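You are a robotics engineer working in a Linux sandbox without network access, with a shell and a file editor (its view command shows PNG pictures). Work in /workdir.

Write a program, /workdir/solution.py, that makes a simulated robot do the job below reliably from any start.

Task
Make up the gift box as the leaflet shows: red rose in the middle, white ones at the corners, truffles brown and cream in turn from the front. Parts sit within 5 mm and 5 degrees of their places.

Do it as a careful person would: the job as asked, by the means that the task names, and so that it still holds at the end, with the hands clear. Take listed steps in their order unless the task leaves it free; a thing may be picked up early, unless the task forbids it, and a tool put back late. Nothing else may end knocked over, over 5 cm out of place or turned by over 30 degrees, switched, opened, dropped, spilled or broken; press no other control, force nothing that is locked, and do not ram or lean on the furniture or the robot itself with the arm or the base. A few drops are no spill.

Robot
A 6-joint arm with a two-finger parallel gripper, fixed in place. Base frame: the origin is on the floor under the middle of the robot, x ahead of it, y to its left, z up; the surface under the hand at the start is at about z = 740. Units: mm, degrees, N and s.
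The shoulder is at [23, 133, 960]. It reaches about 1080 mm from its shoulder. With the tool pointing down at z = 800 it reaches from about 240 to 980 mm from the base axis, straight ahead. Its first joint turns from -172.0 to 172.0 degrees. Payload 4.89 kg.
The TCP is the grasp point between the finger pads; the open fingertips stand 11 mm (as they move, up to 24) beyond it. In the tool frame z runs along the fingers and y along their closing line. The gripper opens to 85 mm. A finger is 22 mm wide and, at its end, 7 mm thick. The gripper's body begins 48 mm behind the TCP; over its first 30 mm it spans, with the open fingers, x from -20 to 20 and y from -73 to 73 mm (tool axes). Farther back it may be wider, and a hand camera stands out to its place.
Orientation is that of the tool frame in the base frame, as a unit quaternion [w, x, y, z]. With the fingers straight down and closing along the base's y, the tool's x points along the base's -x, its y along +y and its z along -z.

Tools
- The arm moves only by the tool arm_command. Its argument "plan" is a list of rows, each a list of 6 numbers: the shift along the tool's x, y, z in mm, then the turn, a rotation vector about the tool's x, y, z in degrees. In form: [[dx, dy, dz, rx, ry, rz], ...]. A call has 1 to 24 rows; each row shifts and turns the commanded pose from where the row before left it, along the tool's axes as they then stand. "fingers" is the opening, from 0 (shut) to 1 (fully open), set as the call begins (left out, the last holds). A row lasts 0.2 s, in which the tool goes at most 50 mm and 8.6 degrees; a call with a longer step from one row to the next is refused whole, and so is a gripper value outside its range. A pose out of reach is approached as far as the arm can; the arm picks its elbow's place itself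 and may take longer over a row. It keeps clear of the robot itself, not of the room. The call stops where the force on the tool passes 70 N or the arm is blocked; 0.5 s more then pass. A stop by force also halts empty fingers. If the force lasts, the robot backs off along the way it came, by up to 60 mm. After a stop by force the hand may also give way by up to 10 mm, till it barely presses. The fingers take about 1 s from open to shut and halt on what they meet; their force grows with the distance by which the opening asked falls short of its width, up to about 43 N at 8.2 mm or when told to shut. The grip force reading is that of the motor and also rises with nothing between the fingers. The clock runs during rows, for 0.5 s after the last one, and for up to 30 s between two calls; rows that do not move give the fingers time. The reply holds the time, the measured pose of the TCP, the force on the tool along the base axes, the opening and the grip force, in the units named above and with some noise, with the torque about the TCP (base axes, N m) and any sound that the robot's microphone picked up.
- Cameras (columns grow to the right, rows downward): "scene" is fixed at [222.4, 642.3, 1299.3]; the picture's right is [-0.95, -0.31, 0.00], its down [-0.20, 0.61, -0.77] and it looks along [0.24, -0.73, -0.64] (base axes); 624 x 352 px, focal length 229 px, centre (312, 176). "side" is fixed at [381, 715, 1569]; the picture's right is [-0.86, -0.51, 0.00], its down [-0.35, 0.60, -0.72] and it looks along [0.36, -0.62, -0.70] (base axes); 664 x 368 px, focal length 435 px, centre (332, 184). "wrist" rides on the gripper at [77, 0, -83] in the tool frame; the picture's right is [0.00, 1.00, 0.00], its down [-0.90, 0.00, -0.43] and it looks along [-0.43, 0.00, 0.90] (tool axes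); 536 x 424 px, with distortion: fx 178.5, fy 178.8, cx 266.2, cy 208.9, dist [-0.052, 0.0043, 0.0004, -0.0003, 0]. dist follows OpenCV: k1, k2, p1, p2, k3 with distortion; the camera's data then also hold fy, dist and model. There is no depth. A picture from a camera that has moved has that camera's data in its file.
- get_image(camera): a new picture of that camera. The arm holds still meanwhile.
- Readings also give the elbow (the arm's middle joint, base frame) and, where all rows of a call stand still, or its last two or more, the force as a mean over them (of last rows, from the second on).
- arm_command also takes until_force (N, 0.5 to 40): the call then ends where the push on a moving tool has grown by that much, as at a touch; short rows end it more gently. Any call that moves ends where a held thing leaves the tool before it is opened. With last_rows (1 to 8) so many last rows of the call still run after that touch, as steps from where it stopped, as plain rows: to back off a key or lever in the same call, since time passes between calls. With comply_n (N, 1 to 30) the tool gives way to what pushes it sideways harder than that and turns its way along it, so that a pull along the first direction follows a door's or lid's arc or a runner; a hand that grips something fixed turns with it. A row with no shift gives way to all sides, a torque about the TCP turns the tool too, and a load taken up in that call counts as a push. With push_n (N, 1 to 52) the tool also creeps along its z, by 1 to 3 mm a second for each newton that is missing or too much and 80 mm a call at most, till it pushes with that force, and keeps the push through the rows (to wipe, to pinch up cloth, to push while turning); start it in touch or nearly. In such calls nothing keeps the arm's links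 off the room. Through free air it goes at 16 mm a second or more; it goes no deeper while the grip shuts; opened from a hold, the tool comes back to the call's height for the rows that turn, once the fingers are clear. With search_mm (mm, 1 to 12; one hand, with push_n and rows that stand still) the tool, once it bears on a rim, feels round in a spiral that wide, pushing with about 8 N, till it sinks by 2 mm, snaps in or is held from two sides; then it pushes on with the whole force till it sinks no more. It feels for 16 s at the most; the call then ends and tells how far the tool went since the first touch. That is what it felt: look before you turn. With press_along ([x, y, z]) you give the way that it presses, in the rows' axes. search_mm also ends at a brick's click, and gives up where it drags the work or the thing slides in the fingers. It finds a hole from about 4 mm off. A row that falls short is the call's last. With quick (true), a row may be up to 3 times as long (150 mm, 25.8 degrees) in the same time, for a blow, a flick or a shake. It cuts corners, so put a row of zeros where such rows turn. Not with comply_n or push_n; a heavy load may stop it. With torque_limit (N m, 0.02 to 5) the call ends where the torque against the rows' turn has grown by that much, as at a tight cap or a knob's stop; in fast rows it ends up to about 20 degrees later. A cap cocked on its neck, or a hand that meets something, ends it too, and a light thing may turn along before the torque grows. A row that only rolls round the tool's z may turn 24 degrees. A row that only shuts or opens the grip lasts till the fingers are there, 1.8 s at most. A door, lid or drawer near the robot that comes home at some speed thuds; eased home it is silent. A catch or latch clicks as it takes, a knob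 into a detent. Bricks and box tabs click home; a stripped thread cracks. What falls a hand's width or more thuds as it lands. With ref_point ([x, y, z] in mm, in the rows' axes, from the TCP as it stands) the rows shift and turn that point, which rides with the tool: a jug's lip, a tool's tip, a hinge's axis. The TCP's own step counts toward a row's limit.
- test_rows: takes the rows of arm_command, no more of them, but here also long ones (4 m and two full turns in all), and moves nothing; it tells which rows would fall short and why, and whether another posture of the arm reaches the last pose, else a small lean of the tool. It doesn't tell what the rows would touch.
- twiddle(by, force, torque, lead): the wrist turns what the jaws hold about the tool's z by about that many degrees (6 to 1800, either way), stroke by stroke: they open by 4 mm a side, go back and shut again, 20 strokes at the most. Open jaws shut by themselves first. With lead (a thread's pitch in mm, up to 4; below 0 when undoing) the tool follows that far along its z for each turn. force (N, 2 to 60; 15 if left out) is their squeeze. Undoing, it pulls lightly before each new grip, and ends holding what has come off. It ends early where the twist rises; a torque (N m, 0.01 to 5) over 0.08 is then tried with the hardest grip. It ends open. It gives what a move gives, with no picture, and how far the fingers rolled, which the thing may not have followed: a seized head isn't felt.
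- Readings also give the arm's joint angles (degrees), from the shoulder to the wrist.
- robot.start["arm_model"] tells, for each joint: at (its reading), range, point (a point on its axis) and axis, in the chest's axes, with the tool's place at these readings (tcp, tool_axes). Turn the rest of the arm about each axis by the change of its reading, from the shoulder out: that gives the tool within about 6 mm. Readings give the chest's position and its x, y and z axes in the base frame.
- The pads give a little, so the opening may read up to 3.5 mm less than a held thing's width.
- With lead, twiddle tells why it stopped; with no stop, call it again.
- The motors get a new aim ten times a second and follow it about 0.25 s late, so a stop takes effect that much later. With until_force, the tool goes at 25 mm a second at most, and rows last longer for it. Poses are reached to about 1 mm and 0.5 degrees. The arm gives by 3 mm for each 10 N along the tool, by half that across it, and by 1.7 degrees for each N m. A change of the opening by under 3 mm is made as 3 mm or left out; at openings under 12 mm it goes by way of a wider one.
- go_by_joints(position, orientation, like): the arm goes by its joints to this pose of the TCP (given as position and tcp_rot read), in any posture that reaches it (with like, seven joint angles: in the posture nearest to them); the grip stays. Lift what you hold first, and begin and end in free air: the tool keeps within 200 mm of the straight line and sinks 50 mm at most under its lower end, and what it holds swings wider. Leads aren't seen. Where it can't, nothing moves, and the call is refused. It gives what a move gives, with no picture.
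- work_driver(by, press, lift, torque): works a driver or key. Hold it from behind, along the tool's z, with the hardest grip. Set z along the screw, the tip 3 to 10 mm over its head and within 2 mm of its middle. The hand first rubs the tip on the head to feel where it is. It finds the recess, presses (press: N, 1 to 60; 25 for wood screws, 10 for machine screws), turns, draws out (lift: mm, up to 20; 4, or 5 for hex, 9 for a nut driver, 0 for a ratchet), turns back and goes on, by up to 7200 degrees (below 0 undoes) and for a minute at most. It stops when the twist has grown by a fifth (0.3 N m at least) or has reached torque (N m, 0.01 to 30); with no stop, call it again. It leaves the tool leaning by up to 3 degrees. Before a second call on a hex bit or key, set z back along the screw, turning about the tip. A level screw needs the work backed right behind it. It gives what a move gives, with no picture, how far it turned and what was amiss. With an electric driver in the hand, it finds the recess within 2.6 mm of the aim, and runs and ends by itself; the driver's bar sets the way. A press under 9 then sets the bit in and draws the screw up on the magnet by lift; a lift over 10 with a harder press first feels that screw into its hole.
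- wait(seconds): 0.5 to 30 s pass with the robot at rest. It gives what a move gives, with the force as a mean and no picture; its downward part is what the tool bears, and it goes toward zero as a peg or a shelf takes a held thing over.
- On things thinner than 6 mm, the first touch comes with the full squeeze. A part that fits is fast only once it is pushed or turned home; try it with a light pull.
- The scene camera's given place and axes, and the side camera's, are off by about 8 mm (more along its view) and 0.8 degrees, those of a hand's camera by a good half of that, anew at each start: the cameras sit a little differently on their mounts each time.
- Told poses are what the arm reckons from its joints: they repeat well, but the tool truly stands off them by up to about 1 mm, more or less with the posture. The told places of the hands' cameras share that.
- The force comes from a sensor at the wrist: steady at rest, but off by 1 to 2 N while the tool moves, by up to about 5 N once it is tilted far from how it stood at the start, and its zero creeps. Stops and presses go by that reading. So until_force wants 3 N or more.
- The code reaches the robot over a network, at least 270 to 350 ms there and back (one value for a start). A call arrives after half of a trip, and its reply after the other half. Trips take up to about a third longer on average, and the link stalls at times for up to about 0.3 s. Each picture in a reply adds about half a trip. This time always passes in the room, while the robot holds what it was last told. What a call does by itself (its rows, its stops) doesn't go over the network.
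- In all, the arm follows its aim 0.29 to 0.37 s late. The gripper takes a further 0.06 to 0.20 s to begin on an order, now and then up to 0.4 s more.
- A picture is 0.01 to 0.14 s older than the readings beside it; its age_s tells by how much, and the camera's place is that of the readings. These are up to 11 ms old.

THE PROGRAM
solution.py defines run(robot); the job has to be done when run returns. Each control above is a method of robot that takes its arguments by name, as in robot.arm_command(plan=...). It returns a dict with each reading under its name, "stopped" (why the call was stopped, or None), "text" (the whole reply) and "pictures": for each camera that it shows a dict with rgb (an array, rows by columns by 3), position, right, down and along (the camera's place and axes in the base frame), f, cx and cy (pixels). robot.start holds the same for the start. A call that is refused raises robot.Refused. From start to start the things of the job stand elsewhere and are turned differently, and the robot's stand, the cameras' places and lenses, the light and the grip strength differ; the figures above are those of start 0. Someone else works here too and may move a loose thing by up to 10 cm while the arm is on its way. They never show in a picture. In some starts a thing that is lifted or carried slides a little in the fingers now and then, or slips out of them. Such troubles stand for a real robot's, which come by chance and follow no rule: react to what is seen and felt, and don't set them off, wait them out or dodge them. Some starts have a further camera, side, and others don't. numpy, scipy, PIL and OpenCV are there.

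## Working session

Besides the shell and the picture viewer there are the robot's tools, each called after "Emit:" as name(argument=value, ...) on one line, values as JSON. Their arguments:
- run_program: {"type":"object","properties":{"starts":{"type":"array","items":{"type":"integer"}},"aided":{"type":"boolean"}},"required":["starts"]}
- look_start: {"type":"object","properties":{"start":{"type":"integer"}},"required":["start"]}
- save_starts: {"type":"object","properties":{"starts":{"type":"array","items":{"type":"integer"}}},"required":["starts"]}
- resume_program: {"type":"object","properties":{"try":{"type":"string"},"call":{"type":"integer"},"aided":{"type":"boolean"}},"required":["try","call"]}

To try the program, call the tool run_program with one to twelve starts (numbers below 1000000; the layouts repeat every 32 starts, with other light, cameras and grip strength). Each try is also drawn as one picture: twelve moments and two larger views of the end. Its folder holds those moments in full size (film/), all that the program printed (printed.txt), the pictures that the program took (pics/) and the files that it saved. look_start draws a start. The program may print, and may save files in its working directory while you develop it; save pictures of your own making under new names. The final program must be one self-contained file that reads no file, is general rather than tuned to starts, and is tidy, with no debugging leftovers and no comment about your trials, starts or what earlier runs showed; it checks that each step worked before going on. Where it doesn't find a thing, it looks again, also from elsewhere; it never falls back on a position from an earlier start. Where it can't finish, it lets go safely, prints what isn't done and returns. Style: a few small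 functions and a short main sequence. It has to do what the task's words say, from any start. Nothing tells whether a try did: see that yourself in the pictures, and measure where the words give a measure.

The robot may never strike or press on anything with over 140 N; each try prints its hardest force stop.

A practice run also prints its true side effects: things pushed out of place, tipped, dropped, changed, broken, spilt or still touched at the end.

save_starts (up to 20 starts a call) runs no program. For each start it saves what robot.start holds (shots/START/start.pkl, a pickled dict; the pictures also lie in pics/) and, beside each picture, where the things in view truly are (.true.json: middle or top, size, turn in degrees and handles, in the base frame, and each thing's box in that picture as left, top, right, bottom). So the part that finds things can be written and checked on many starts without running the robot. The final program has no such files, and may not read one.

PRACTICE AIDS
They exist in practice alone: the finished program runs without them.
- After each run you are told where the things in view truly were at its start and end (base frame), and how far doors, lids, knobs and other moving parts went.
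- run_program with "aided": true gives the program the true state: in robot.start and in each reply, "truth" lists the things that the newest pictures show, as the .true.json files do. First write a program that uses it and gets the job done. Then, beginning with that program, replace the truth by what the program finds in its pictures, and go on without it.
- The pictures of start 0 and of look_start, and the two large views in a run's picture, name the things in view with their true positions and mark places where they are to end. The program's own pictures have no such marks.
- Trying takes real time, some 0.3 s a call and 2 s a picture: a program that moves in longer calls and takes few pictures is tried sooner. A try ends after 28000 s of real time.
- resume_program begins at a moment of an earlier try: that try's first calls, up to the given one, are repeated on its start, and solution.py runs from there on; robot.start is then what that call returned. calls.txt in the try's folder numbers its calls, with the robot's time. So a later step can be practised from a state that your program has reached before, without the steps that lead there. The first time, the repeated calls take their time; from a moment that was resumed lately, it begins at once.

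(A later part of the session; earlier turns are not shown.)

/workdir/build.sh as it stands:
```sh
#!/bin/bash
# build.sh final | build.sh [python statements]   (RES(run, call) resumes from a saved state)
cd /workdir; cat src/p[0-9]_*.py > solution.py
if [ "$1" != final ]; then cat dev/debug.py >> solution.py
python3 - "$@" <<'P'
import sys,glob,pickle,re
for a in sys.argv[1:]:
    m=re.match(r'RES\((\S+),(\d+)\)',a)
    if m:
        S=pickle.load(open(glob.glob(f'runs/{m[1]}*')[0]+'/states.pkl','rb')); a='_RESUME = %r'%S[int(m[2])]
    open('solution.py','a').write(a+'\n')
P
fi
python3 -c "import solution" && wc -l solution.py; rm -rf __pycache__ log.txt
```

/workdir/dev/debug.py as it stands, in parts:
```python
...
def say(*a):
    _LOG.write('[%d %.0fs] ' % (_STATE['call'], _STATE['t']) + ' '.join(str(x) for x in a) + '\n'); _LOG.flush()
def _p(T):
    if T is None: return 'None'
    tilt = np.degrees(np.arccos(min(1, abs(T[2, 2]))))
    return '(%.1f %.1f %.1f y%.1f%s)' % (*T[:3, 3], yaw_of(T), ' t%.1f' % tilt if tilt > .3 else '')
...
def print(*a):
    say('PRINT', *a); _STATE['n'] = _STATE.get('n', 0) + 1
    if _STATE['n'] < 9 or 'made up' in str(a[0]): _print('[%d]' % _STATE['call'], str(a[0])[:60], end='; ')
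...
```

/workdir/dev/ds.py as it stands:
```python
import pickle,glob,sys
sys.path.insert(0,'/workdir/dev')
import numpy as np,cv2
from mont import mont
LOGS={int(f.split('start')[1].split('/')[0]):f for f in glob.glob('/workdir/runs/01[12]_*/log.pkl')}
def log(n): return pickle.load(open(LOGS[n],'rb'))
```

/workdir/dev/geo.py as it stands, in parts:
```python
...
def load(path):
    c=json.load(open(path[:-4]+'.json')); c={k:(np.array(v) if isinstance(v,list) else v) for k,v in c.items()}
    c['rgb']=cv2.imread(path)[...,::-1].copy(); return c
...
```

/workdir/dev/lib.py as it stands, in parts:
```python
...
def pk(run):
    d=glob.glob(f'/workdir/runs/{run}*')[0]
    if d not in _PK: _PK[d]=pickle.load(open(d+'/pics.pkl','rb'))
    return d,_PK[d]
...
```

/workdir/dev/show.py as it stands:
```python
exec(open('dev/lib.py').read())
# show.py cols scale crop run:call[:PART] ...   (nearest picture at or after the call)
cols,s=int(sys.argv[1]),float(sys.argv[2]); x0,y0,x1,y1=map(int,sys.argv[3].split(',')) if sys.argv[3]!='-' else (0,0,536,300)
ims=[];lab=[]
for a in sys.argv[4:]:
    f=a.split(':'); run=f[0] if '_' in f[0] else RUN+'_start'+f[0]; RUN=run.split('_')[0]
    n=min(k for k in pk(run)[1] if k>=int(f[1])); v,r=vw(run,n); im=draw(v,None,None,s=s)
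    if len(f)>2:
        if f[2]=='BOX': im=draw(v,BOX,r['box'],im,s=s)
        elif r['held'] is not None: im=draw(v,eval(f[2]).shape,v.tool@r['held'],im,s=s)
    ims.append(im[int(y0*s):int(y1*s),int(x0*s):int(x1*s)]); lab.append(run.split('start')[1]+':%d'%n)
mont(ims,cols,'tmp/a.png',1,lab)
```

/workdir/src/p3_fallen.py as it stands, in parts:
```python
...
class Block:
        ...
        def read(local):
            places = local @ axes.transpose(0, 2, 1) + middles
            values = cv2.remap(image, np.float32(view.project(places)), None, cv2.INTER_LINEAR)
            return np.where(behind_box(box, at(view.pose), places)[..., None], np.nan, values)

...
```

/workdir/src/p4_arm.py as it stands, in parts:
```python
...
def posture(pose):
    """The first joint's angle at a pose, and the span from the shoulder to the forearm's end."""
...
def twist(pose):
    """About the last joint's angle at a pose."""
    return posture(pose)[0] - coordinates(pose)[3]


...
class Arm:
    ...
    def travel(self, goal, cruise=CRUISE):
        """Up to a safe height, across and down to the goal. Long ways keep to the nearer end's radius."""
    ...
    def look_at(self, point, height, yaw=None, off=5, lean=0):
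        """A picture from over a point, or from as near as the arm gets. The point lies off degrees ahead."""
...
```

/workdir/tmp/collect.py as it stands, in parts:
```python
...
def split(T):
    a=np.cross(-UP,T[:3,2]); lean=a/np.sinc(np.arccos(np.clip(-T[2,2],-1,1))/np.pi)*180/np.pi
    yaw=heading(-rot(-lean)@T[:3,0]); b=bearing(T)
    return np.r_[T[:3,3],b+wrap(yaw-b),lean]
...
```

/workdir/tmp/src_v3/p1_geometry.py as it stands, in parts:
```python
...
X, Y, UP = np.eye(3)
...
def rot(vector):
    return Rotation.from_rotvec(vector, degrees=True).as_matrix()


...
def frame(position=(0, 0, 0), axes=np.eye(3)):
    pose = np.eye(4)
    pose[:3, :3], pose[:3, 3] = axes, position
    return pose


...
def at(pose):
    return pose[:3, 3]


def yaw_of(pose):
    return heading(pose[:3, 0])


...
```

Emit:
run_program(starts=[104,85,88,91,94,93,92,98], aided=true)

```text
start 104: the program ran to its end; ended at 1667 s after 778 calls; force stops 0; side effects: none; picture: runs/029_start104/film.png
truly, at the start (base frame, mm): wooden gift box middle [609.0, -519.0, 770.0], turned -128.0 degrees; plywood divider middle [496.0, -396.0, 771.0], turned -69.0 degrees; plastic liner middle [296.0, -624.0, 758.0], turned -116.0 degrees; foam bar middle [494.0, -719.0, 762.0], turned -43.0 degrees; foam bar middle [411.0, -809.0, 762.0], turned -20.0 degrees; foam bar middle [388.0, -950.0, 762.0], turned 139.0 degrees; short rose middle [855.0, -261.0, 795.0], turned -137.0 degrees; short rose middle [908.0, -315.0, 795.0], turned -97.0 degrees; short rose middle [694.0, -309.0, 795.0], turned -57.0 degrees; short rose middle [745.0, -362.0, 795.0], turned -17.0 degrees; short rose middle [797.0, -422.0, 795.0], turned 23.0 degrees; short rose middle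 [801.0, -204.0, 795.0], turned 63.0 degrees; short rose middle [850.0, -366.0, 795.0], turned 103.0 degrees; short rose middle [746.0, -258.0, 795.0], turned 143.0 degrees; short rose middle [799.0, -313.0, 795.0], turned -177.0 degrees; truffle insert middle [169.0, -874.0, 765.0], turned -151.0 degrees
truly, at the end (base frame, mm): wooden gift box middle [609.0, -519.0, 770.0], turned -128.0 degrees; plywood divider middle [575.0, -563.0, 773.0], turned -127.0 degrees; plastic liner middle [633.0, -488.0, 766.0], turned -128.0 degrees; foam bar middle [589.0, -454.0, 774.0], turned -128.0 degrees; foam bar middle [677.0, -523.0, 774.0], turned -128.0 degrees; foam bar middle [633.0, -488.0, 774.0], turned 52.0 degrees; short rose middle [622.0, -411.0, 801.0], turned 110.0 degrees; short rose middle [587.0, -453.0, 801.0], turned -82.0 degrees; short rose middle [712.0, -480.0, 801.0], turned -66.0 degrees; short rose middle [598.0, -530.0, 801.0], turned -78.0 degrees; short rose middle [631.0, -489.0, 801.0], turned -73.0 degrees; short rose middle [666.0, -442.0, 801.0], turned -77.0 degrees; short rose middle [554.0, -499.0, 801.0], turned 113.0 degrees; short rose middle [676.0, -524.0, 801.0], turned 100.0 degrees; short rose middle [641.0, -568.0, 801.0], turned 111.0 degrees; truffle insert middle [551.0, -594.0, 773.0], turned -128.0 degrees
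[42] inj d 0.88; [112] the liner is no longer there; [127] inj l 0.57; [203] inj f 0.72; [295] inj f 0.70; [367] inj i 0.71; [623] the rose's stem is not in sight; [627] the rose's stem is not in sight; [777] The gift box is made up.;

start 85: the program ran to its end; ended at 1056 s after 491 calls; force stops 0; side effects: gift rose4 is still touched; picture: runs/029_start85/film.png
truly, at the start (base frame, mm): wooden gift box middle [639.0, -303.0, 770.0], turned -135.0 degrees; plywood divider middle [523.0, -212.0, 771.0], turned -48.0 degrees; plastic liner middle [393.0, -416.0, 758.0], turned -136.0 degrees; foam bar middle [558.0, -513.0, 762.0], turned -45.0 degrees; foam bar middle [536.0, -728.0, 762.0], turned -154.0 degrees; foam bar middle [328.0, -666.0, 762.0], turned 142.0 degrees; short rose middle [929.0, -74.0, 795.0], turned -142.0 degrees; short rose middle [977.0, -133.0, 795.0], turned -102.0 degrees; short rose middle [764.0, -107.0, 795.0], turned -62.0 degrees; short rose middle [810.0, -165.0, 795.0], turned -22.0 degrees; short rose middle [856.0, -229.0, 795.0], turned 18.0 degrees; short rose middle [880.0, -12.0, 795.0], turned 58.0 degrees; short rose middle [915.0, -179.0, 795.0], turned 98.0 degrees; short rose middle [821.0, -61.0, 795.0], turned 138.0 degrees; short rose middle [868.0, -121.0, 795.0], turned 178.0 degrees; truffle insert middle [287.0, -501.0, 765.0], turned -133.0 degrees
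truly, at the end (base frame, mm): wooden gift box middle [639.0, -303.0, 770.0], turned -135.0 degrees; plywood divider middle [599.0, -343.0, 773.0], turned 44.0 degrees; plastic liner middle [669.0, -277.0, 766.0], turned -135.0 degrees; foam bar middle [708.0, -318.0, 774.0], turned -135.0 degrees; foam bar middle [668.0, -276.0, 774.0], turned -136.0 degrees; foam bar middle [630.0, -238.0, 774.0], turned 44.0 degrees; short rose middle [929.0, -74.0, 795.0], turned -142.0 degrees; short rose middle [977.0, -133.0, 795.0], turned -102.0 degrees; short rose middle [764.0, -107.0, 795.0], turned -62.0 degrees; short rose middle [810.0, -165.0, 795.0], turned -22.0 degrees; short rose middle [855.0, -228.0, 1018.0], turned 18.0 degrees; short rose middle [880.0, -12.0, 795.0], turned 58.0 degrees; short rose middle [915.0, -179.0, 795.0], turned 98.0 degrees; short rose middle [821.0, -61.0, 795.0], turned 138.0 degrees; short rose middle [868.0, -121.0, 795.0], turned 178.0 degrees; truffle insert middle [571.0, -369.0, 773.0], turned -136.0 degrees
[41] inj d 0.79; [61] the grip missed the fallen divider; [142] inj l 0.55; [267] inj f 1.00; [291] the part slipped out of the fingers; [470] the rose's stem is not in sight; [474] the rose's stem is not in sight; [478] the rose's stem is not in sight;

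start 88: the program ran to its end; ended at 95 s after 50 calls; force stops 0; side effects: none; picture: runs/029_start88/film.png
truly, at the start (base frame, mm): wooden gift box middle [342.0, -592.0, 770.0], turned -175.0 degrees; plywood divider middle [285.0, -401.0, 771.0], turned -71.0 degrees; plastic liner middle [89.0, -474.0, 758.0], turned 180.0 degrees; foam bar middle [124.0, -657.0, 762.0], turned -89.0 degrees; foam bar middle [72.0, -844.0, 762.0], turned 88.0 degrees; foam bar middle [-66.0, -729.0, 762.0], turned -131.0 degrees; short rose middle [696.0, -553.0, 795.0], turned -165.0 degrees; short rose middle [717.0, -626.0, 795.0], turned -125.0 degrees; short rose middle [532.0, -518.0, 795.0], turned -85.0 degrees; short rose middle [551.0, -589.0, 795.0], turned -45.0 degrees; short rose middle [568.0, -666.0, 795.0], turned -5.0 degrees; short rose middle [676.0, -477.0, 795.0], turned 35.0 degrees; short rose middle [642.0, -643.0, 795.0], turned 75.0 degrees; short rose middle [603.0, -498.0, 795.0], turned 115.0 degrees; short rose middle [622.0, -572.0, 795.0], turned 155.0 degrees; truffle insert middle [-131.0, -504.0, 765.0], turned -3.0 degrees
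truly, at the end (base frame, mm): wooden gift box middle [342.0, -592.0, 770.0], turned -175.0 degrees; plywood divider middle [285.0, -401.0, 771.0], turned -71.0 degrees; plastic liner middle [89.0, -474.0, 758.0], turned 180.0 degrees; foam bar middle [124.0, -657.0, 762.0], turned -89.0 degrees; foam bar middle [72.0, -844.0, 762.0], turned 88.0 degrees; foam bar middle [-66.0, -729.0, 762.0], turned -131.0 degrees; short rose middle [696.0, -553.0, 795.0], turned -165.0 degrees; short rose middle [717.0, -626.0, 795.0], turned -125.0 degrees; short rose middle [532.0, -518.0, 795.0], turned -85.0 degrees; short rose middle [551.0, -589.0, 795.0], turned -45.0 degrees; short rose middle [568.0, -666.0, 795.0], turned -5.0 degrees; short rose middle [676.0, -477.0, 795.0], turned 35.0 degrees; short rose middle [642.0, -643.0, 795.0], turned 75.0 degrees; short rose middle [603.0, -498.0, 795.0], turned 115.0 degrees; short rose middle [622.0, -572.0, 795.0], turned 155.0 degrees; truffle insert middle [-131.0, -504.0, 765.0], turned -3.0 degrees
[26] the arm fell short of its goal; [27] the arm fell short of its goal; [28] the arm fell short of its goal; [29] the arm fell short of its goal; [30] the arm fell short of its goal; [31] the arm fell short of its goal; [32] the arm fell short of its goal; [33] the arm fell short of its goal; olution.py", line 642, in rise
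    self.go(leaned(shifted(self.pose, UP * height)), step=step)
    ~~~~~~~^^^^^^^^^^^^^^^^^^^^^^^^^^^^^^^^^^^^^^^^^^^^^^^^^^^^
  File "solution.py", line 606, in go
    raise Trouble('the arm fell short of its goal')
<run_path>.Trouble: the arm fell short of its goal

start 91: the program ran to its end; ended at 1096 s after 438 calls; force stops 0; side effects: none; picture: runs/029_start91/film.png
truly, at the start (base frame, mm): wooden gift box middle [608.0, -381.0, 770.0], turned -136.0 degrees; plywood divider middle [531.0, -251.0, 771.0], turned -33.0 degrees; plastic liner middle [320.0, -497.0, 758.0], turned -70.0 degrees; foam bar middle [536.0, -586.0, 762.0], turned -50.0 degrees; foam bar middle [500.0, -726.0, 762.0], turned 114.0 degrees; foam bar middle [357.0, -790.0, 762.0], turned 100.0 degrees; short rose middle [867.0, -107.0, 795.0], turned -121.0 degrees; short rose middle [933.0, -144.0, 795.0], turned -81.0 degrees; short rose middle [725.0, -196.0, 795.0], turned -41.0 degrees; short rose middle [788.0, -234.0, 795.0], turned -1.0 degrees; short rose middle [854.0, -277.0, 795.0], turned 39.0 degrees; short rose middle [800.0, -66.0, 795.0], turned 79.0 degrees; short rose middle [891.0, -209.0, 795.0], turned 119.0 degrees; short rose middle [762.0, -132.0, 795.0], turned 159.0 degrees; short rose middle [827.0, -172.0, 795.0], turned -161.0 degrees; truffle insert middle [126.0, -669.0, 765.0], turned 79.0 degrees
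truly, at the end (base frame, mm): wooden gift box middle [608.0, -381.0, 770.0], turned -136.0 degrees; plywood divider middle [538.0, -280.0, 759.0], turned 147.0 degrees; plastic liner middle [320.0, -497.0, 758.0], turned -70.0 degrees; foam bar middle [536.0, -586.0, 762.0], turned -50.0 degrees; foam bar middle [500.0, -726.0, 762.0], turned 114.0 degrees; foam bar middle [357.0, -790.0, 762.0], turned 100.0 degrees; short rose middle [867.0, -107.0, 795.0], turned -121.0 degrees; short rose middle [933.0, -144.0, 795.0], turned -81.0 degrees; short rose middle [725.0, -196.0, 795.0], turned -41.0 degrees; short rose middle [788.0, -234.0, 795.0], turned -1.0 degrees; short rose middle [854.0, -277.0, 795.0], turned 39.0 degrees; short rose middle [800.0, -66.0, 795.0], turned 79.0 degrees; short rose middle [891.0, -209.0, 795.0], turned 119.0 degrees; short rose middle [762.0, -132.0, 795.0], turned 159.0 degrees; short rose middle [827.0, -172.0, 795.0], turned -161.0 degrees; truffle insert middle [126.0, -669.0, 765.0], turned 79.0 degrees
[42] inj d 0.29; [59] the arm fell short of its goal; [76] the arm fell short of its goal; [93] the arm fell short of its goal; [110] the arm fell short of its goal; [127] the arm fell short of its goal; [144] the arm fell short of its goal; [161] the arm fell short of its goal;

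start 94: the program ran to its end; ended at 950 s after 403 calls; force stops 0; side effects: gift liner is still touched; picture: runs/029_start94/film.png
truly, at the start (base frame, mm): wooden gift box middle [684.0, -297.0, 770.0], turned -135.0 degrees; plywood divider middle [501.0, -239.0, 771.0], turned -69.0 degrees; plastic liner middle [397.0, -421.0, 758.0], turned -134.0 degrees; foam bar middle [596.0, -495.0, 762.0], turned -50.0 degrees; foam bar middle [568.0, -647.0, 762.0], turned 122.0 degrees; foam bar middle [484.0, -774.0, 762.0], turned -169.0 degrees; short rose middle [939.0, -43.0, 795.0], turned -150.0 degrees; short rose middle [979.0, -107.0, 795.0], turned -110.0 degrees; short rose middle [772.0, -52.0, 795.0], turned -70.0 degrees; short rose middle [809.0, -116.0, 795.0], turned -30.0 degrees; short rose middle [846.0, -186.0, 795.0], turned 10.0 degrees; short rose middle [900.0, 26.0, 795.0], turned 50.0 degrees; short rose middle [911.0, -144.0, 795.0], turned 90.0 degrees; short rose middle [835.0, -14.0, 795.0], turned 130.0 degrees; short rose middle [873.0, -80.0, 795.0], turned 170.0 degrees; truffle insert middle [216.0, -568.0, 765.0], turned -40.0 degrees
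truly, at the end (base frame, mm): wooden gift box middle [898.0, -179.0, 770.0], turned -136.0 degrees; plywood divider middle [856.0, -218.0, 773.0], turned -136.0 degrees; plastic liner middle [710.0, -271.0, 1054.0], turned 45.0 degrees; foam bar middle [596.0, -495.0, 762.0], turned -50.0 degrees; foam bar middle [568.0, -647.0, 762.0], turned 122.0 degrees; foam bar middle [484.0, -774.0, 762.0], turned -169.0 degrees; short rose middle [1073.0, 84.0, 795.0], turned -132.0 degrees; short rose middle [1126.0, 35.0, 795.0], turned -99.0 degrees; short rose middle [912.0, 36.0, 795.0], turned -53.0 degrees; short rose middle [964.0, -18.0, 795.0], turned -17.0 degrees; short rose middle [1018.0, -77.0, 795.0], turned 22.0 degrees; short rose middle [1018.0, 142.0, 795.0], turned 68.0 degrees; short rose middle [1069.0, -19.0, 795.0], turned 102.0 degrees; short rose middle [968.0, 87.0, 795.0], turned 148.0 degrees; short rose middle [1020.0, 33.0, 795.0], turned -175.0 degrees; truffle insert middle [216.0, -568.0, 765.0], turned -40.0 degrees
[43] inj d 0.43; [122] the box is not where it was; [154] the part slipped out of the fingers; [197] the box is not where it was; [233] the box is not where it was; [268] the box is not where it was; [302] the box is not where it was; [336] the box is not where it was;

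start 93: the program ran to its end; ended at 1368 s after 651 calls; force stops 0; side effects: gift rose0 is still touched; picture: runs/029_start93/film.png
truly, at the start (base frame, mm): wooden gift box middle [826.0, -19.0, 770.0], turned -89.0 degrees; plywood divider middle [651.0, -28.0, 771.0], turned -9.0 degrees; plastic liner middle [705.0, -273.0, 758.0], turned -82.0 degrees; foam bar middle [1016.0, -435.0, 762.0], turned -120.0 degrees; foam bar middle [1005.0, -235.0, 762.0], turned 4.0 degrees; foam bar middle [847.0, -437.0, 762.0], turned 0.0 degrees; short rose middle [802.0, 341.0, 795.0], turned -80.0 degrees; short rose middle [876.0, 356.0, 795.0], turned -40.0 degrees; short rose middle [754.0, 180.0, 795.0], turned 0.0 degrees; short rose middle [826.0, 194.0, 795.0], turned 40.0 degrees; short rose middle [904.0, 205.0, 795.0], turned 80.0 degrees; short rose middle [724.0, 327.0, 795.0], turned 120.0 degrees; short rose middle [887.0, 280.0, 795.0], turned 160.0 degrees; short rose middle [739.0, 252.0, 795.0], turned -160.0 degrees; short rose middle [814.0, 266.0, 795.0], turned -120.0 degrees; truffle insert middle [677.0, -490.0, 765.0], turned -8.0 degrees
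truly, at the end (base frame, mm): wooden gift box middle [826.0, -19.0, 770.0], turned -89.0 degrees; plywood divider middle [826.0, -75.0, 773.0], turned 91.0 degrees; plastic liner middle [826.0, 20.0, 766.0], turned -89.0 degrees; foam bar middle [825.0, 19.0, 774.0], turned 91.0 degrees; foam bar middle [880.0, 21.0, 774.0], turned -89.0 degrees; foam bar middle [771.0, 19.0, 774.0], turned -89.0 degrees; short rose middle [802.0, 340.0, 1020.0], turned -79.0 degrees; short rose middle [876.0, 356.0, 795.0], turned -40.0 degrees; short rose middle [880.0, 78.0, 801.0], turned -28.0 degrees; short rose middle [826.0, 194.0, 795.0], turned 40.0 degrees; short rose middle [823.0, 20.0, 801.0], turned -32.0 degrees; short rose middle [724.0, 327.0, 795.0], turned 120.0 degrees; short rose middle [887.0, 280.0, 795.0], turned 160.0 degrees; short rose middle [740.0, 252.0, 795.0], turned -160.0 degrees; short rose middle [883.0, -35.0, 801.0], turned 148.0 degrees; truffle insert middle [828.0, -114.0, 773.0], turned -89.0 degrees
[40] inj d 0.64; [111] the part slipped out of the fingers; [164] inj l 0.21; [299] inj f 0.67; [376] inj i 0.54; [600] the rose's stem is not in sight; [630] the rose's stem is not in sight; [634] the rose's stem is not in sight;

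start 92: the program ran to its end; ended at 1459 s after 652 calls; force stops 0; side effects: gift rose0 is still touched; picture: runs/029_start92/film.png
truly, at the start (base frame, mm): wooden gift box middle [838.0, -34.0, 770.0], turned -93.0 degrees; plywood divider middle [658.0, -47.0, 771.0], turned -12.0 degrees; plastic liner middle [700.0, -327.0, 758.0], turned 180.0 degrees; foam bar middle [926.0, -243.0, 762.0], turned 13.0 degrees; foam bar middle [919.0, -338.0, 762.0], turned 3.0 degrees; foam bar middle [965.0, -425.0, 762.0], turned -4.0 degrees; short rose middle [850.0, 319.0, 795.0], turned -91.0 degrees; short rose middle [926.0, 320.0, 795.0], turned -51.0 degrees; short rose middle [772.0, 170.0, 795.0], turned -11.0 degrees; short rose middle [846.0, 170.0, 795.0], turned 29.0 degrees; short rose middle [924.0, 166.0, 795.0], turned 69.0 degrees; short rose middle [771.0, 321.0, 795.0], turned 109.0 degrees; short rose middle [922.0, 243.0, 795.0], turned 149.0 degrees; short rose middle [772.0, 244.0, 795.0], turned -171.0 degrees; short rose middle [848.0, 243.0, 795.0], turned -131.0 degrees; truffle insert middle [774.0, -573.0, 765.0], turned 79.0 degrees
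truly, at the end (base frame, mm): wooden gift box middle [838.0, -34.0, 770.0], turned -93.0 degrees; plywood divider middle [835.0, -90.0, 773.0], turned 87.0 degrees; plastic liner middle [842.0, 4.0, 766.0], turned -93.0 degrees; foam bar middle [785.0, 6.0, 774.0], turned -93.0 degrees; foam bar middle [898.0, 2.0, 774.0], turned -93.0 degrees; foam bar middle [840.0, 3.0, 774.0], turned -93.0 degrees; short rose middle [852.0, 319.0, 1018.0], turned -91.0 degrees; short rose middle [926.0, 320.0, 795.0], turned -51.0 degrees; short rose middle [901.0, 58.0, 801.0], turned -31.0 degrees; short rose middle [846.0, 170.0, 795.0], turned 29.0 degrees; short rose middle [839.0, 4.0, 801.0], turned -33.0 degrees; short rose middle [771.0, 321.0, 795.0], turned 109.0 degrees; short rose middle [922.0, 243.0, 795.0], turned 149.0 degrees; short rose middle [772.0, 244.0, 795.0], turned -171.0 degrees; short rose middle [895.0, -56.0, 801.0], turned 144.0 degrees; truffle insert middle [833.0, -130.0, 773.0], turned -93.0 degrees
[40] inj d 0.72; [136] inj l 0.40; [212] inj f 0.63; [337] inj f 0.56; [631] the rose's stem is not in sight; [635] the rose's stem is not in sight; [639] the rose's stem is not in sight; [643] the rose's stem is not in sight;

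start 98: the program ran to its end; ended at 1185 s after 506 calls; force stops 0; side effects: none; picture: runs/029_start98/film.png
truly, at the start (base frame, mm): wooden gift box middle [770.0, 48.0, 770.0], turned -91.0 degrees; plywood divider middle [614.0, 51.0, 771.0], turned 9.0 degrees; plastic liner middle [658.0, -242.0, 758.0], turned -89.0 degrees; foam bar middle [850.0, -155.0, 762.0], turned 0.0 degrees; foam bar middle [857.0, -246.0, 762.0], turned -2.0 degrees; foam bar middle [1016.0, -376.0, 762.0], turned 122.0 degrees; short rose middle [775.0, 394.0, 795.0], turned -85.0 degrees; short rose middle [850.0, 403.0, 795.0], turned -45.0 degrees; short rose middle [713.0, 237.0, 795.0], turned -5.0 degrees; short rose middle [787.0, 244.0, 795.0], turned 35.0 degrees; short rose middle [865.0, 249.0, 795.0], turned 75.0 degrees; short rose middle [696.0, 386.0, 795.0], turned 115.0 degrees; short rose middle [855.0, 325.0, 795.0], turned 155.0 degrees; short rose middle [705.0, 310.0, 795.0], turned -165.0 degrees; short rose middle [781.0, 317.0, 795.0], turned -125.0 degrees; truffle insert middle [743.0, -457.0, 765.0], turned -98.0 degrees
truly, at the end (base frame, mm): wooden gift box middle [770.0, 49.0, 770.0], turned -90.0 degrees; plywood divider middle [718.0, 41.0, 751.0], turned -173.0 degrees; plastic liner middle [658.0, -242.0, 758.0], turned -89.0 degrees; foam bar middle [850.0, -155.0, 762.0], turned 0.0 degrees; foam bar middle [857.0, -246.0, 762.0], turned -2.0 degrees; foam bar middle [1016.0, -376.0, 762.0], turned 122.0 degrees; short rose middle [775.0, 394.0, 795.0], turned -85.0 degrees; short rose middle [850.0, 403.0, 795.0], turned -45.0 degrees; short rose middle [713.0, 237.0, 795.0], turned -5.0 degrees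; short rose middle [787.0, 244.0, 795.0], turned 35.0 degrees; short rose middle [865.0, 249.0, 795.0], turned 75.0 degrees; short rose middle [696.0, 386.0, 795.0], turned 115.0 degrees; short rose middle [855.0, 325.0, 795.0], turned 155.0 degrees; short rose middle [705.0, 310.0, 795.0], turned -165.0 degrees; short rose middle [781.0, 317.0, 795.0], turned -125.0 degrees; truffle insert middle [743.0, -457.0, 765.0], turned -98.0 degrees
[38] inj d 0.50; [59] the grip missed the fallen divider; [80] the grip missed the fallen divider; [101] the grip missed the fallen divider; [121] the grip missed the fallen divider; [141] the grip missed the fallen divider; [161] the grip missed the fallen divider; [181] the grip missed the fallen divider;
```

```bash
cd /workdir && f(){ sed -n "/$2/,\$p" runs/029_start$1/log.txt | grep -v 'fit white' | cut -c1-${4:-165} | head -$3; }; echo == 94; f 94 inj 22; echo == 88; grep 'STOP' runs/029_start88/log.txt | head -2 | cut -c1-200; sed -n '25,27p' runs/029_start88/calls.txt | cut -c1-200; echo == 91; f 91 inj 9; echo == 98; f 98 inj 17 140
```

```text
== 94
[43 100s] PRINT inj d 0.43
[45 103s]    grip 0.0 -> 0.0 f22.0 F[-0.3, -0.1, -0.5]
[57 122s]   hunt divider [ 563.5 -278.7  824.6] -> (546.6 -256.3 754.3 y42.5 t62.5) [([549.0, -257.0, 754.0], 119)]
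[57 122s]   stands_ready divider (546.6 -256.3 754.3 y42.5 t62.5) -> False 
[57 122s] LIFT divider (546.6 -256.3 754.3 y42.5 t62.5)
[58 132s]    grip 55.9 -> 55.6 f0.2 F[-0.2, 0.1, 0.3]
[58 132s]    lean goal (558.4 -180.3 807.1 y42.5 t47.5) tw 110
[60 141s]    STOP stopped in row 15: the force on the tool changed by as much   [579.0, -204.6, 778.4] [-0.9, -1.0, -0.3] [-0.08, -0.18, 0.15] 55.6
[62 145s]    grip 0.0 -> 6.0 f26.3 F[-1.4, -0.8, -0.9]
[63 147s] SET_DOWN divider
[66 161s]    STOP stopped in row 23: the force on the tool changed by as much   [641.2, -339.7, 805.2] [0.1, -0.3, 1.2] [0.0, 0.0, 0.01] 6.0
[67 162s]    grip 16.0 -> 16.0 f0.0 F[0.1, -0.2, 0.4]
[70 167s]    grip 0.0 -> 0.0 f22.9 F[0.0, -0.3, -0.2]
[82 185s]   hunt divider [ 684.7 -296.4  775.2] -> (682.6 -297.5 773.6 y-134.9 t0.7) []
[84 195s]     search wood [[(682.4 -297.4 748.0 y135.4) 0.76] [(656.8 -323.4 748.0 y135.4) 0.52] [(701.2 -278.4 748.0 y135.4) 0.51]]
[84 195s]   plan_grip divider wood(682.4 -297.4 748.0 y135.4)1.00 -> [(682.4 -297.4 797.3 y-134.6) (682.4 -297.4 748.0 y-44.6)] 
[84 195s]   stands_ready divider (682.6 -297.5 773.6 y-134.9 t0.7) -> True 
[86 197s]     search wood [[(682.2 -297.4 748.0 y135.3) 0.85] [(656.1 -323.8 748.0 y135.3) 0.61] [(700.2 -279.2 748.0 y135.3) 0.47]]
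[86 197s]   plan_grip divider wood(682.2 -297.4 748.0 y135.3)1.00 -> [(682.2 -297.4 797.3 y-134.7) (682.2 -297.4 748.0 y-44.7)] 
[87 200s]    grip 20.0 -> 20.0 f0.1 F[-0.2, -0.6, 0.0]
[89 204s]     fit wood by (0.3 -0.4 0.0 y-0.2) 1.00
[92 212s]   enter (682.2 -297.9 797.3 y-134.9) 25 -> -0.39 
== 88
25 60.5 s get_image
26 65.9 s arm_command
27 67.1 s arm_command
== 91
[42 102s] PRINT inj d 0.29
[44 106s]    grip 0.0 -> 0.0 f33.8 F[0.1, 0.9, -0.9]
[56 129s]   hunt divider [ 541.1 -300.3  824.9] -> (535.6 -278.7 758.1 y-136.0 t61.6) [([538.0, -280.0, 759.0], 112)]
[56 129s]   stands_ready divider (535.6 -278.7 758.1 y-136.0 t61.6) -> False 
[56 129s] LIFT divider (535.6 -278.7 758.1 y-136.0 t61.6)
[57 139s]    grip 30.0 -> 30.0 f0.1 F[-0.5, 0.4, 0.1]
[57 139s]    lean goal (450.5 -275.0 794.0 y-136.0 t61.6) tw -101
[59 147s] PRINT the arm fell short of its goal
[61 150s]    grip 0.0 -> 0.0 f33.6 F[0.4, 1.4, -1.8]
== 98
[38 94s] PRINT inj d 0.50
[40 97s]    grip 0.0 -> 0.0 f20.2 F[-0.7, -0.1, -0.6]
[52 118s]   hunt divider [689.6  20.2 825.5] -> (729.0 41.0 750.7 y106.4 t82.7) [([731.0, 43.0, 751.0], 90)]
[52 118s]   stands_ready divider (729.0 41.0 750.7 y106.4 t82.7) -> False 
[52 118s] LIFT divider (729.0 41.0 750.7 y106.4 t82.7)
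[53 128s]    grip 74.0 -> 74.1 f0.0 F[-0.6, 0.1, 0.0]
[55 135s]    STOP stopped in row 15: the force on the tool changed by as much   [750.7, -15.4, 767.7] [-1.8, 0.5, 1.9] [-0.04, -0.15, 0.03] 
[57 139s]    STOP stopped in row 1: the held thing left the tool; the commande  [751.2, -15.3, 773.0] [-1.1, 0.0, 0.8] [-0.01, -0.02, 0.01] 
[57 139s]    grip 40.0 -> 41.1 f0.0 F[-1.1, 0.0, 0.8]
[58 141s]    grip 74.0 -> 74.4 f0.1 F[-0.5, 0.2, -0.7]
[59 143s] PRINT the grip missed the fallen divider
[61 146s]    grip 0.0 -> 0.0 f19.8 F[-0.2, 0.4, -0.6]
[73 168s]   hunt divider [729.   41.  750.7] -> (723.4 39.8 750.2 y103.6 t86.6) [([726.0, 41.0, 751.0], 90)]
[73 168s]   stands_ready divider (723.4 39.8 750.2 y103.6 t86.6) -> False 
[73 168s] LIFT divider (723.4 39.8 750.2 y103.6 t86.6)
[74 179s]    grip 74.0 -> 74.1 f0.0 F[0.1, 0.3, -0.3]
[76 185s]    STOP stopped in row 15: the force on the tool changed by as much   [733.6, 11.9, 771.5] [0.6, 0.3, 0.4] [-0.05, 0.08, 0.02] 74.
```

```bash
cd /workdir && f(){ sed -n "/$2/,\$p" runs/029_start$1/log.txt | cut -c1-${4:-165} | head -$3; }; f 94 '^.92 ' 34 130; echo; grep -A3 'LIFT' runs/029_start98/log.txt | grep 'STOP' | cut -c1-20,78-150| head -8;  grep 'grip 40' runs/029_start98/log.txt | cut -c1-50 | head -8 | tr '\n' ' '; python3 -c "
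import pickle; r=pickle.load(open('shots/24/start.pkl','rb')); m=r['arm_model']; print(m)" | cut -c1-1500
```

```text
[92 212s]   enter (682.2 -297.9 797.3 y-134.9) 25 -> -0.39 
[93 214s]    grip 0.0 -> 6.0 f26.0 F[-0.1, -0.6, 0.8]
[94 216s] PUT divider
[96 219s]     fit white by (-0.3 -0.2 0.0 y0.1) 0.92
[102 232s]    STOP stopped in row 24: the force on the tool changed by as much   [644.2, -336.3, 796.9] [-0.5, -0.1, 0.7] [0.02, -
[102 232s]   enter (645.7 -335.7 795.3 y135.3) 54 -> 1.82 
[103 234s]    grip 14.0 -> 14.0 f0.1 F[0.1, 0.1, 0.6]
[104 236s] INSPECT divider
[106 238s]     fit white by (0.5 -0.0 0.0 y-0.0) 0.88
[106 238s]     fit wood by (-0.1 -0.9 -1.6 y-0.1 t0.5) 1.00
[106 238s]     fit wood by (-0.1 -0.6 0.0 y-0.1) 1.00
[106 238s]   see_built v divider [4. 4. 0. 0. 0. 4.] -> True (55.9 -0.6 8.0 y-0.1)
[106 238s] INSTALL liner
[108 242s]     search black [[(397.5 -419.4 740.0 y45.6) 1.00] [(393.2 -419.9 740.0 y135.6) 0.49] [(369.5 -448.0 740.0 y-134.4) 0.
[108 242s]   plan_grip liner black(397.5 -419.4 740.0 y45.6)1.00 -> [(339.8 -478.4 783.3 y135.6) (397.5 -419.4 740.0 y-134.4)] 
[109 244s]    grip 20.0 -> 20.0 f0.1 F[0.3, 0.1, 0.2]
[111 247s]     fit black by (-0.6 -0.2 0.0 y0.2) 0.98
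[116 258s]   enter (340.2 -478.0 783.3 y135.8) 17 -> -0.62 
[117 260s]    grip 0.0 -> 2.8 f23.1 F[-0.2, -0.3, 0.4]
[118 262s] PUT liner
[120 265s]     fit white by (0.5 -0.2 0.0 y-0.4) 0.00
[120 265s]     search white []
[122 267s]     fit white by (3.3 1.2 0.0 y0.4) 0.01
[122 267s]     search white []
[122 267s] PRINT the box is not where it was
[122 267s] SET_DOWN liner
[124 277s]    STOP stopped in row 23: the force on the tool changed by as much   [338.5, -479.8, 789.3] [0.3, 0.1, -0.5] [-0.02, 0
[125 278s]    grip 12.8 -> 12.8 f0.0 F[0.0, 0.1, -0.1]
[128 282s]    grip 0.0 -> 0.0 f22.2 F[-0.1, 0.0, -0.4]
[130 286s]     fit white by (-2.6 2.2 0.0 y0.0) 0.06
[130 286s]     search white [[(823.5 -249.8 740.0 y-135.4) 0.29] [(810.0 -263.4 740.0 y-135.2) 0.26] [(797.4 -275.2 740.0 y-135.6)
[140 304s]   hunt liner [ 397.3 -419.6  764.3] -> (397.9 -420.6 758.0 y46.1) [([396.0, -421.0, 758.0], 0)]
[142 320s]     search black [[(397.4 -420.2 740.0 y45.9) 0.82] [(393.3 -420.5 740.0 y136.0) 0.50] [(371.5 -447.1 740.0 y46.1) 0.40
[142 320s]   plan_grip liner black(397.4 -420.2 740.0 y45.9)1.00 -> [(339.9 -479.5 783.3 y135.9) (397.4 -420.2 740.0 y-134.1)] 

[55 135s]    STOP st   [750.7, -15.4, 767.7] [-1.8, 0.5, 1.9] [-0.04, -0.15, 0.03] 74.1
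[57 139s]    STOP ste  [751.2, -15.3, 773.0] [-1.1, 0.0, 0.8] [-0.01, -0.02, 0.01] 41.1
[76 185s]    STOP st   [733.6, 11.9, 771.5] [0.6, 0.3, 0.4] [-0.05, 0.08, 0.02] 74.1
[98 238s]    STOP sta  [665.3, 109.2, 789.0] [0.3, 1.3, -0.9] [-0.12, -0.12, -0.14] 80.1
[118 282s]    STOP s a  [727.1, 40.8, 804.1] [-0.2, 0.5, 0.3] [-0.07, -0.06, 0.02] 74.4
[138 328s]    STOP s a  [671.3, 0.5, 800.5] [1.5, 1.4, 5.6] [-0.02, 0.39, -0.06] 79.6
[158 374s]    STOP s a  [720.2, 69.7, 811.5] [-1.1, 0.9, 4.1] [-0.14, 0.06, 0.02] 75.1
[178 419s]    STOP s a  [711.6, 101.3, 812.2] [-1.1, 1.2, 4.1] [-0.2, 0.08, 0.0] 75.1
[57 139s]    grip 40.0 -> 41.1 f0.0 F[-1.1, 0.0, 0 [78 188s]    grip 40.0 -> 40.0 f0.5 F[1.2, 0.5, 1. [240 565s]    grip 40.0 -> 39.5 f0.1 F[-0.7, 0.5,  {'at': [-77.54, -1.64, 0.0, 99.66, 98.03, 90.02, -77.54], 'range': [[-170.0, 170.0], [-95.0, 112.0], [0.0, 0.0], [2.0, 164.0], [-66.0, 273.0], [-170.0, 170.0], [-175.0, 175.0]], 'point': [[60.0, 0.0, 0.0], [194.8, 29.8, 0.0], [194.8, 29.8, 0.0], [64.2, 13.4, 424.8], [147.9, -365.6, 370.1], [271.9, -338.2, 370.1], [293.5, -435.9, 270.2]], 'axis': [[0.0, 0.0, 1.0], [0.9765, 0.2157, 0.0], [0.0, 0.0, 0.0], [0.9765, 0.2157, 0.0], [-0.9765, -0.2157, 0.0], [-0.2157, 0.9765, -0.0003], [-0.0003, -0.0003, -1.0]], 'slides': [False, False, False, False, False, False, False], 'tcp': [293.5, -435.9, 128.1], 'tool_axes': [[-1.0, 0.0, 0.0003], [0.0, 1.0, -0.0003], [-0.0003, -0.0003, -1.0]]}
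```

View /workdir/runs/029_start94/film.png

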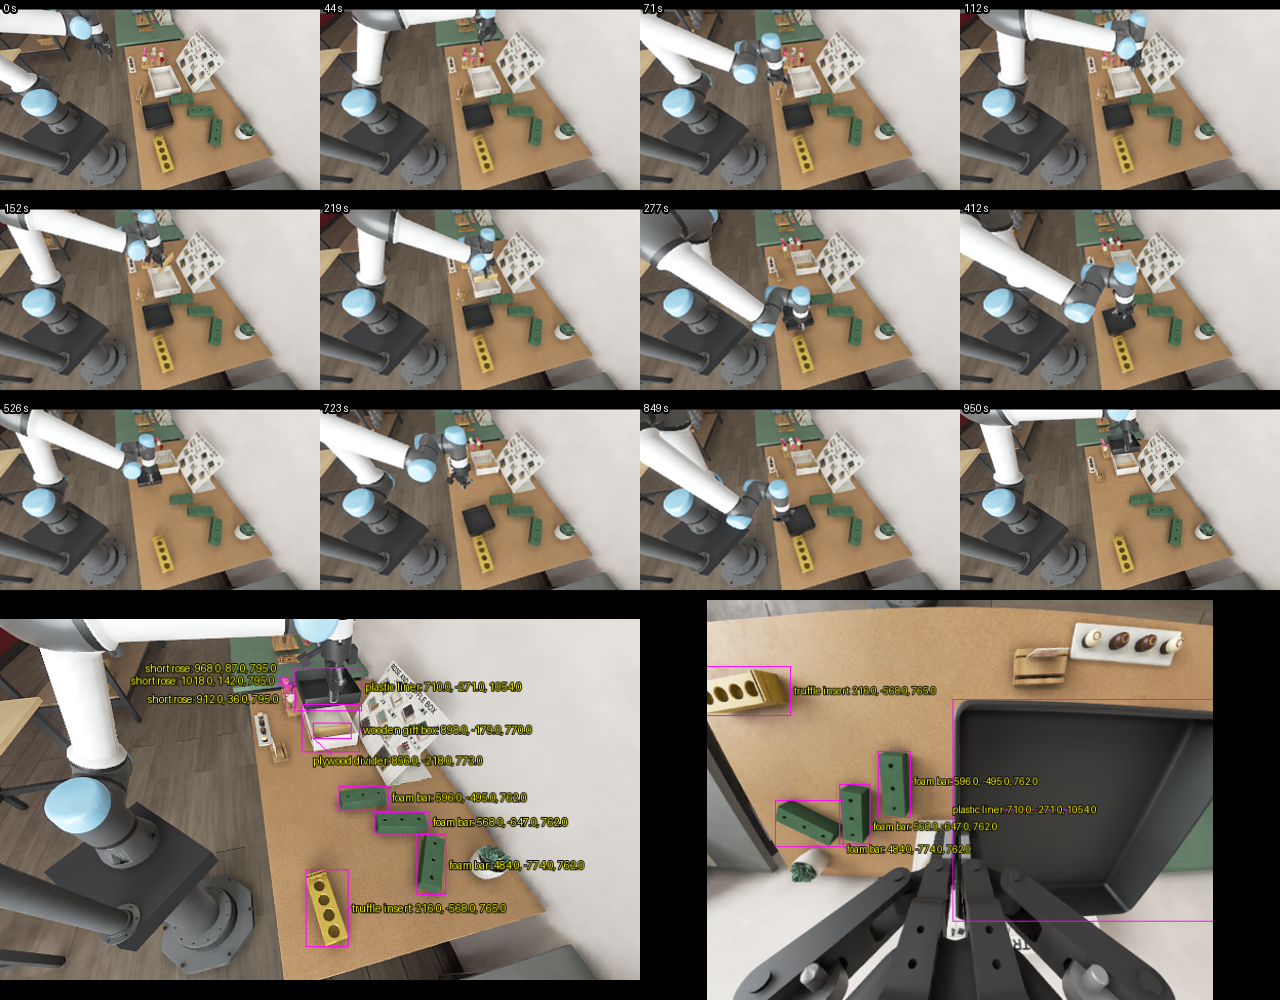

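```bash
cd /workdir && python3 dev/show.py 4 .75 0,0,536,424 029_start94:108 029_start94:111 029_start94:120:LINER 029_start94:122:LINER && python3 - <<'EOF'
exec(open('dev/lib.py').read())
d,P=pk('029_start94')
for n in (106,108,111,120,122):
    r=P[n]; print(n,at(r['tool']),'%.0f'%yaw_of(r['tool']),[(t['name'].split()[-1],t['centre'],t['tilt']) for t in r['truth'] if 'box' in t['name'] or 'liner' in t['name']])
EOF
```

```text
106 [ 687.55 -378.5   915.01] 135 [('box', [684.0, -297.0, 770.0], 0), ('liner', [397.0, -421.0, 758.0], 0)]
108 [ 440.11 -461.77  908.46] 135 [('box', [684.0, -297.0, 770.0], 0), ('liner', [397.0, -421.0, 758.0], 0)]
111 [ 339.79 -478.1   828.54] 136 [('box', [684.0, -297.0, 770.0], 0), ('liner', [397.0, -421.0, 758.0], 0)]
120 [ 652.49 -327.88  870.19] 135 [('box', [898.0, -179.0, 770.0], 0), ('liner', [697.0, -282.0, 802.0], 31)]
122 [ 653.11 -328.65  977.66] 135 [('box', [898.0, -179.0, 770.0], 0), ('liner', [711.0, -271.0, 948.0], 1)]
```

View /workdir/tmp/a.png

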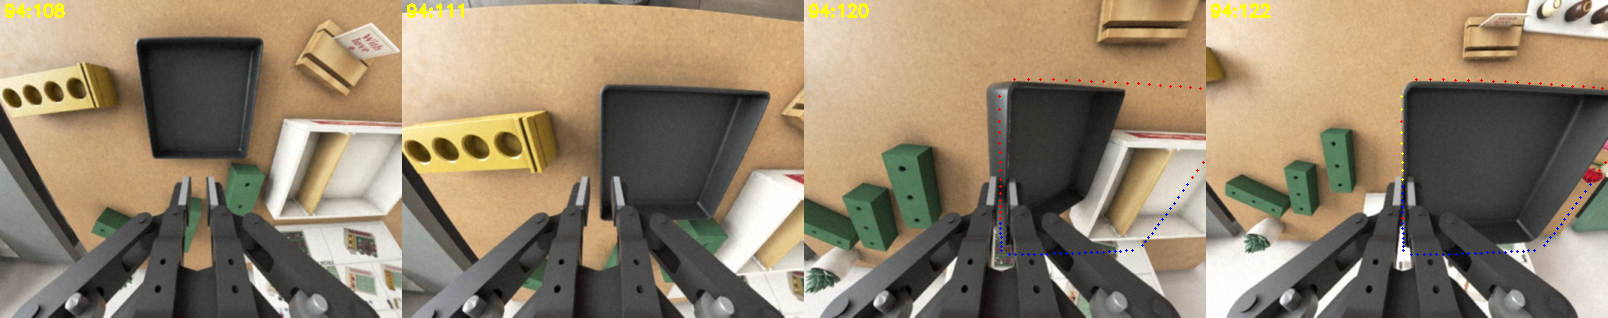

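```bash
cd /workdir && cat > tmp/exp.py <<'EOF'
def _exp(robot):
    arm = Arm(robot); r = robot.r
    ac = r.arm_command
    def show(**k):
        x = ac(**k); say(x['position'], x.get('joint angles') or x.get('joint_angles'), x['text'][:260].replace('\n', ' ')); return x
    robot.arm_command = show
    if at(arm.pose)[0] > 300:
        goal = frame((450.5, -275, 794), rot(UP * -136) @ rot(X * 61.6) @ np.diag([1., -1, -1]))
        if goal[0, 2] < 0: goal = frame((450.5, -275, 794), rot(UP * -136) @ rot(X * -61.6) @ np.diag([1., -1, -1]))
        say(goal[:3, 2], twist(goal), posture(goal))
        try: arm.travel(goal)
        except Trouble as t: say(t)
    else:
        say(_p(arm.pose), posture(arm.pose), twist(arm.pose))
        try: arm.look_at(np.array([500, -400, 740.]), 250)
        except Trouble as t: say(t)
_run = _exp
EOF
./build.sh "$(cat tmp/exp.py)" "_STATE['job']=None" "Arm.look=_look"
```

```text
1356 solution.py
```

Emit:
resume_program(try="029_start91", call=57)

```text
start 91: the program ran to its end; ended at 147 s after 2 calls; force stops 0; side effects: none; picture: runs/030_start91/film.png
truly, at the start (base frame, mm): wooden gift box middle [608.0, -381.0, 770.0], turned -136.0 degrees; plywood divider middle [531.0, -251.0, 771.0], turned -33.0 degrees; plastic liner middle [320.0, -497.0, 758.0], turned -70.0 degrees; foam bar middle [536.0, -586.0, 762.0], turned -50.0 degrees; foam bar middle [500.0, -726.0, 762.0], turned 114.0 degrees; foam bar middle [357.0, -790.0, 762.0], turned 100.0 degrees; short rose middle [867.0, -107.0, 795.0], turned -121.0 degrees; short rose middle [933.0, -144.0, 795.0], turned -81.0 degrees; short rose middle [725.0, -196.0, 795.0], turned -41.0 degrees; short rose middle [788.0, -234.0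, 795.0], turned -1.0 degrees; short rose middle [854.0, -277.0, 795.0], turned 39.0 degrees; short rose middle [800.0, -66.0, 795.0], turned 79.0 degrees; short rose middle [891.0, -209.0, 795.0], turned 119.0 degrees; short rose middle [762.0, -132.0, 795.0], turned 159.0 degrees; short rose middle [827.0, -172.0, 795.0], turned -161.0 degrees; truffle insert middle [126.0, -669.0, 765.0], turned 79.0 degrees
truly, at the end (base frame, mm): wooden gift box middle [608.0, -381.0, 770.0], turned -136.0 degrees; plywood divider middle [538.0, -280.0, 759.0], turned 147.0 degrees; plastic liner middle [320.0, -497.0, 758.0], turned -70.0 degrees; foam bar middle [536.0, -586.0, 762.0], turned -50.0 degrees; foam bar middle [500.0, -726.0, 762.0], turned 114.0 degrees; foam bar middle [357.0, -790.0, 762.0], turned 100.0 degrees; short rose middle [867.0, -107.0, 795.0], turned -121.0 degrees; short rose middle [933.0, -144.0, 795.0], turned -81.0 degrees; short rose middle [725.0, -196.0, 795.0], turned -41.0 degrees; short rose middle [788.0, -234.0, 795.0], turned -1.0 degrees; short rose middle [854.0, -277.0, 795.0], turned 39.0 degrees; short rose middle [800.0, -66.0, 795.0], turned 79.0 degrees; short rose middle [891.0, -209.0, 795.0], turned 119.0 degrees; short rose middle [762.0, -132.0, 795.0], turned 159.0 degrees; short rose middle [827.0, -172.0, 795.0], turned -161.0 degrees; truffle insert middle [126.0, -669.0, 765.0], turned 79.0 degrees
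```

Emit:
resume_program(try="029_start88", call=25)

```text
start 88: the program ran to its end; ended at 63 s after 1 calls; force stops 0; side effects: none; picture: runs/031_start88/film.png
truly, at the start (base frame, mm): wooden gift box middle [342.0, -592.0, 770.0], turned -175.0 degrees; plywood divider middle [285.0, -401.0, 771.0], turned -71.0 degrees; plastic liner middle [89.0, -474.0, 758.0], turned 180.0 degrees; foam bar middle [124.0, -657.0, 762.0], turned -89.0 degrees; foam bar middle [72.0, -844.0, 762.0], turned 88.0 degrees; foam bar middle [-66.0, -729.0, 762.0], turned -131.0 degrees; short rose middle [696.0, -553.0, 795.0], turned -165.0 degrees; short rose middle [717.0, -626.0, 795.0], turned -125.0 degrees; short rose middle [532.0, -518.0, 795.0], turned -85.0 degrees; short rose middle [551.0, -589.0, 795.0], turned -45.0 degrees; short rose middle [568.0, -666.0, 795.0], turned -5.0 degrees; short rose middle [676.0, -477.0, 795.0], turned 35.0 degrees; short rose middle [642.0, -643.0, 795.0], turned 75.0 degrees; short rose middle [603.0, -498.0, 795.0], turned 115.0 degrees; short rose middle [622.0, -572.0, 795.0], turned 155.0 degrees; truffle insert middle [-131.0, -504.0, 765.0], turned -3.0 degrees
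truly, at the end (base frame, mm): wooden gift box middle [342.0, -592.0, 770.0], turned -175.0 degrees; plywood divider middle [285.0, -401.0, 771.0], turned -71.0 degrees; plastic liner middle [89.0, -474.0, 758.0], turned 180.0 degrees; foam bar middle [124.0, -657.0, 762.0], turned -89.0 degrees; foam bar middle [72.0, -844.0, 762.0], turned 88.0 degrees; foam bar middle [-66.0, -729.0, 762.0], turned -131.0 degrees; short rose middle [696.0, -553.0, 795.0], turned -165.0 degrees; short rose middle [717.0, -626.0, 795.0], turned -125.0 degrees; short rose middle [532.0, -518.0, 795.0], turned -85.0 degrees; short rose middle [551.0, -589.0, 795.0], turned -45.0 degrees; short rose middle [568.0, -666.0, 795.0], turned -5.0 degrees; short rose middle [676.0, -477.0, 795.0], turned 35.0 degrees; short rose middle [642.0, -643.0, 795.0], turned 75.0 degrees; short rose middle [603.0, -498.0, 795.0], turned 115.0 degrees; short rose middle [622.0, -572.0, 795.0], turned 155.0 degrees; truffle insert middle [-131.0, -504.0, 765.0], turned -3.0 degrees
```

```bash
cd /workdir && cat runs/03[01]_start*/log.txt | cut -c1-420; grep survey runs/029_start88/log.txt | cut -c1-100
```

```text
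[0 0s] [ 0.6 -0.6 -0.5] -100.24336491018607 (np.float64(-56.243364910186095), np.float64(233.5222104662344))
[0 0s]    lean goal (450.5 -275.0 794.0 y-136.0 t61.6) tw -100
[0 0s] [450.5, -274.8, 964.9] [-56.3, 13.4, 0.0, 153.5, 228.3, 80.8, -94.7] time: 144.8 position: [450.5, -274.8, 964.9] tcp_rot: [0.194, -0.321, 0.796, -0.476] wrist_force: [1.1, 1.3, -1.5] moment: [-0.24, -0.12, -0.17] finger_gap: 30.0 grasp_force: 0.0 joint angles: [-56.3, 13.4, 0.0, 153.5, 228.3, 80.8, -94.7] elbow: [121.1, -78.1,
[0 0s] [451.1, -274.8, 842.1] [-56.2, 49.3, 0.0, 150.7, 261.4, 81.0, -94.6] time: 146.6 position: [451.1, -274.8, 842.1] tcp_rot: [0.194, -0.32, 0.796, -0.476] wrist_force: [0.1, 1.7, -1.0] moment: [-0.24, -0.14, -0.09] finger_gap: 30.0 grasp_force: 0.1 joint angles: [-56.2, 49.3, 0.0, 150.7, 261.4, 81.0, -94.6] elbow: [244.8, -264.0,
[0 0s] the arm fell short of its goal
[0 0s] END real 2 s
[0 0s] (-92.1 -813.6 1048.3 y-15.1) (np.float64(-109.83236561190554), np.float64(789.6618859464991)) 85.22814108407056
[0 0s] [-75.4, -662.5, 1047.1] [-109.9, 24.6, 0.0, 74.6, 100.5, 98.5, 85.1] time: 62.6 position: [-75.4, -662.5, 1047.1] tcp_rot: [-0.005, 0.988, -0.132, -0.075] wrist_force: [-0.4, 0.2, -0.3] moment: [-0.02, -0.06, -0.01] finger_gap: 85.2 grasp_force: 0.1 joint angles: [-109.9, 24.6, 0.0, 74.6, 100.5, 98.5, 85.1] elbow: [6.1, -168.1,
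[0 0s] the arm fell short of its goal
[0 0s] END real 1 s
[25 60s]   survey [divider liner foam bar] -> None wood(609.9 -472.0 746.0 y-75.4)0.75 white(622.7 -
```

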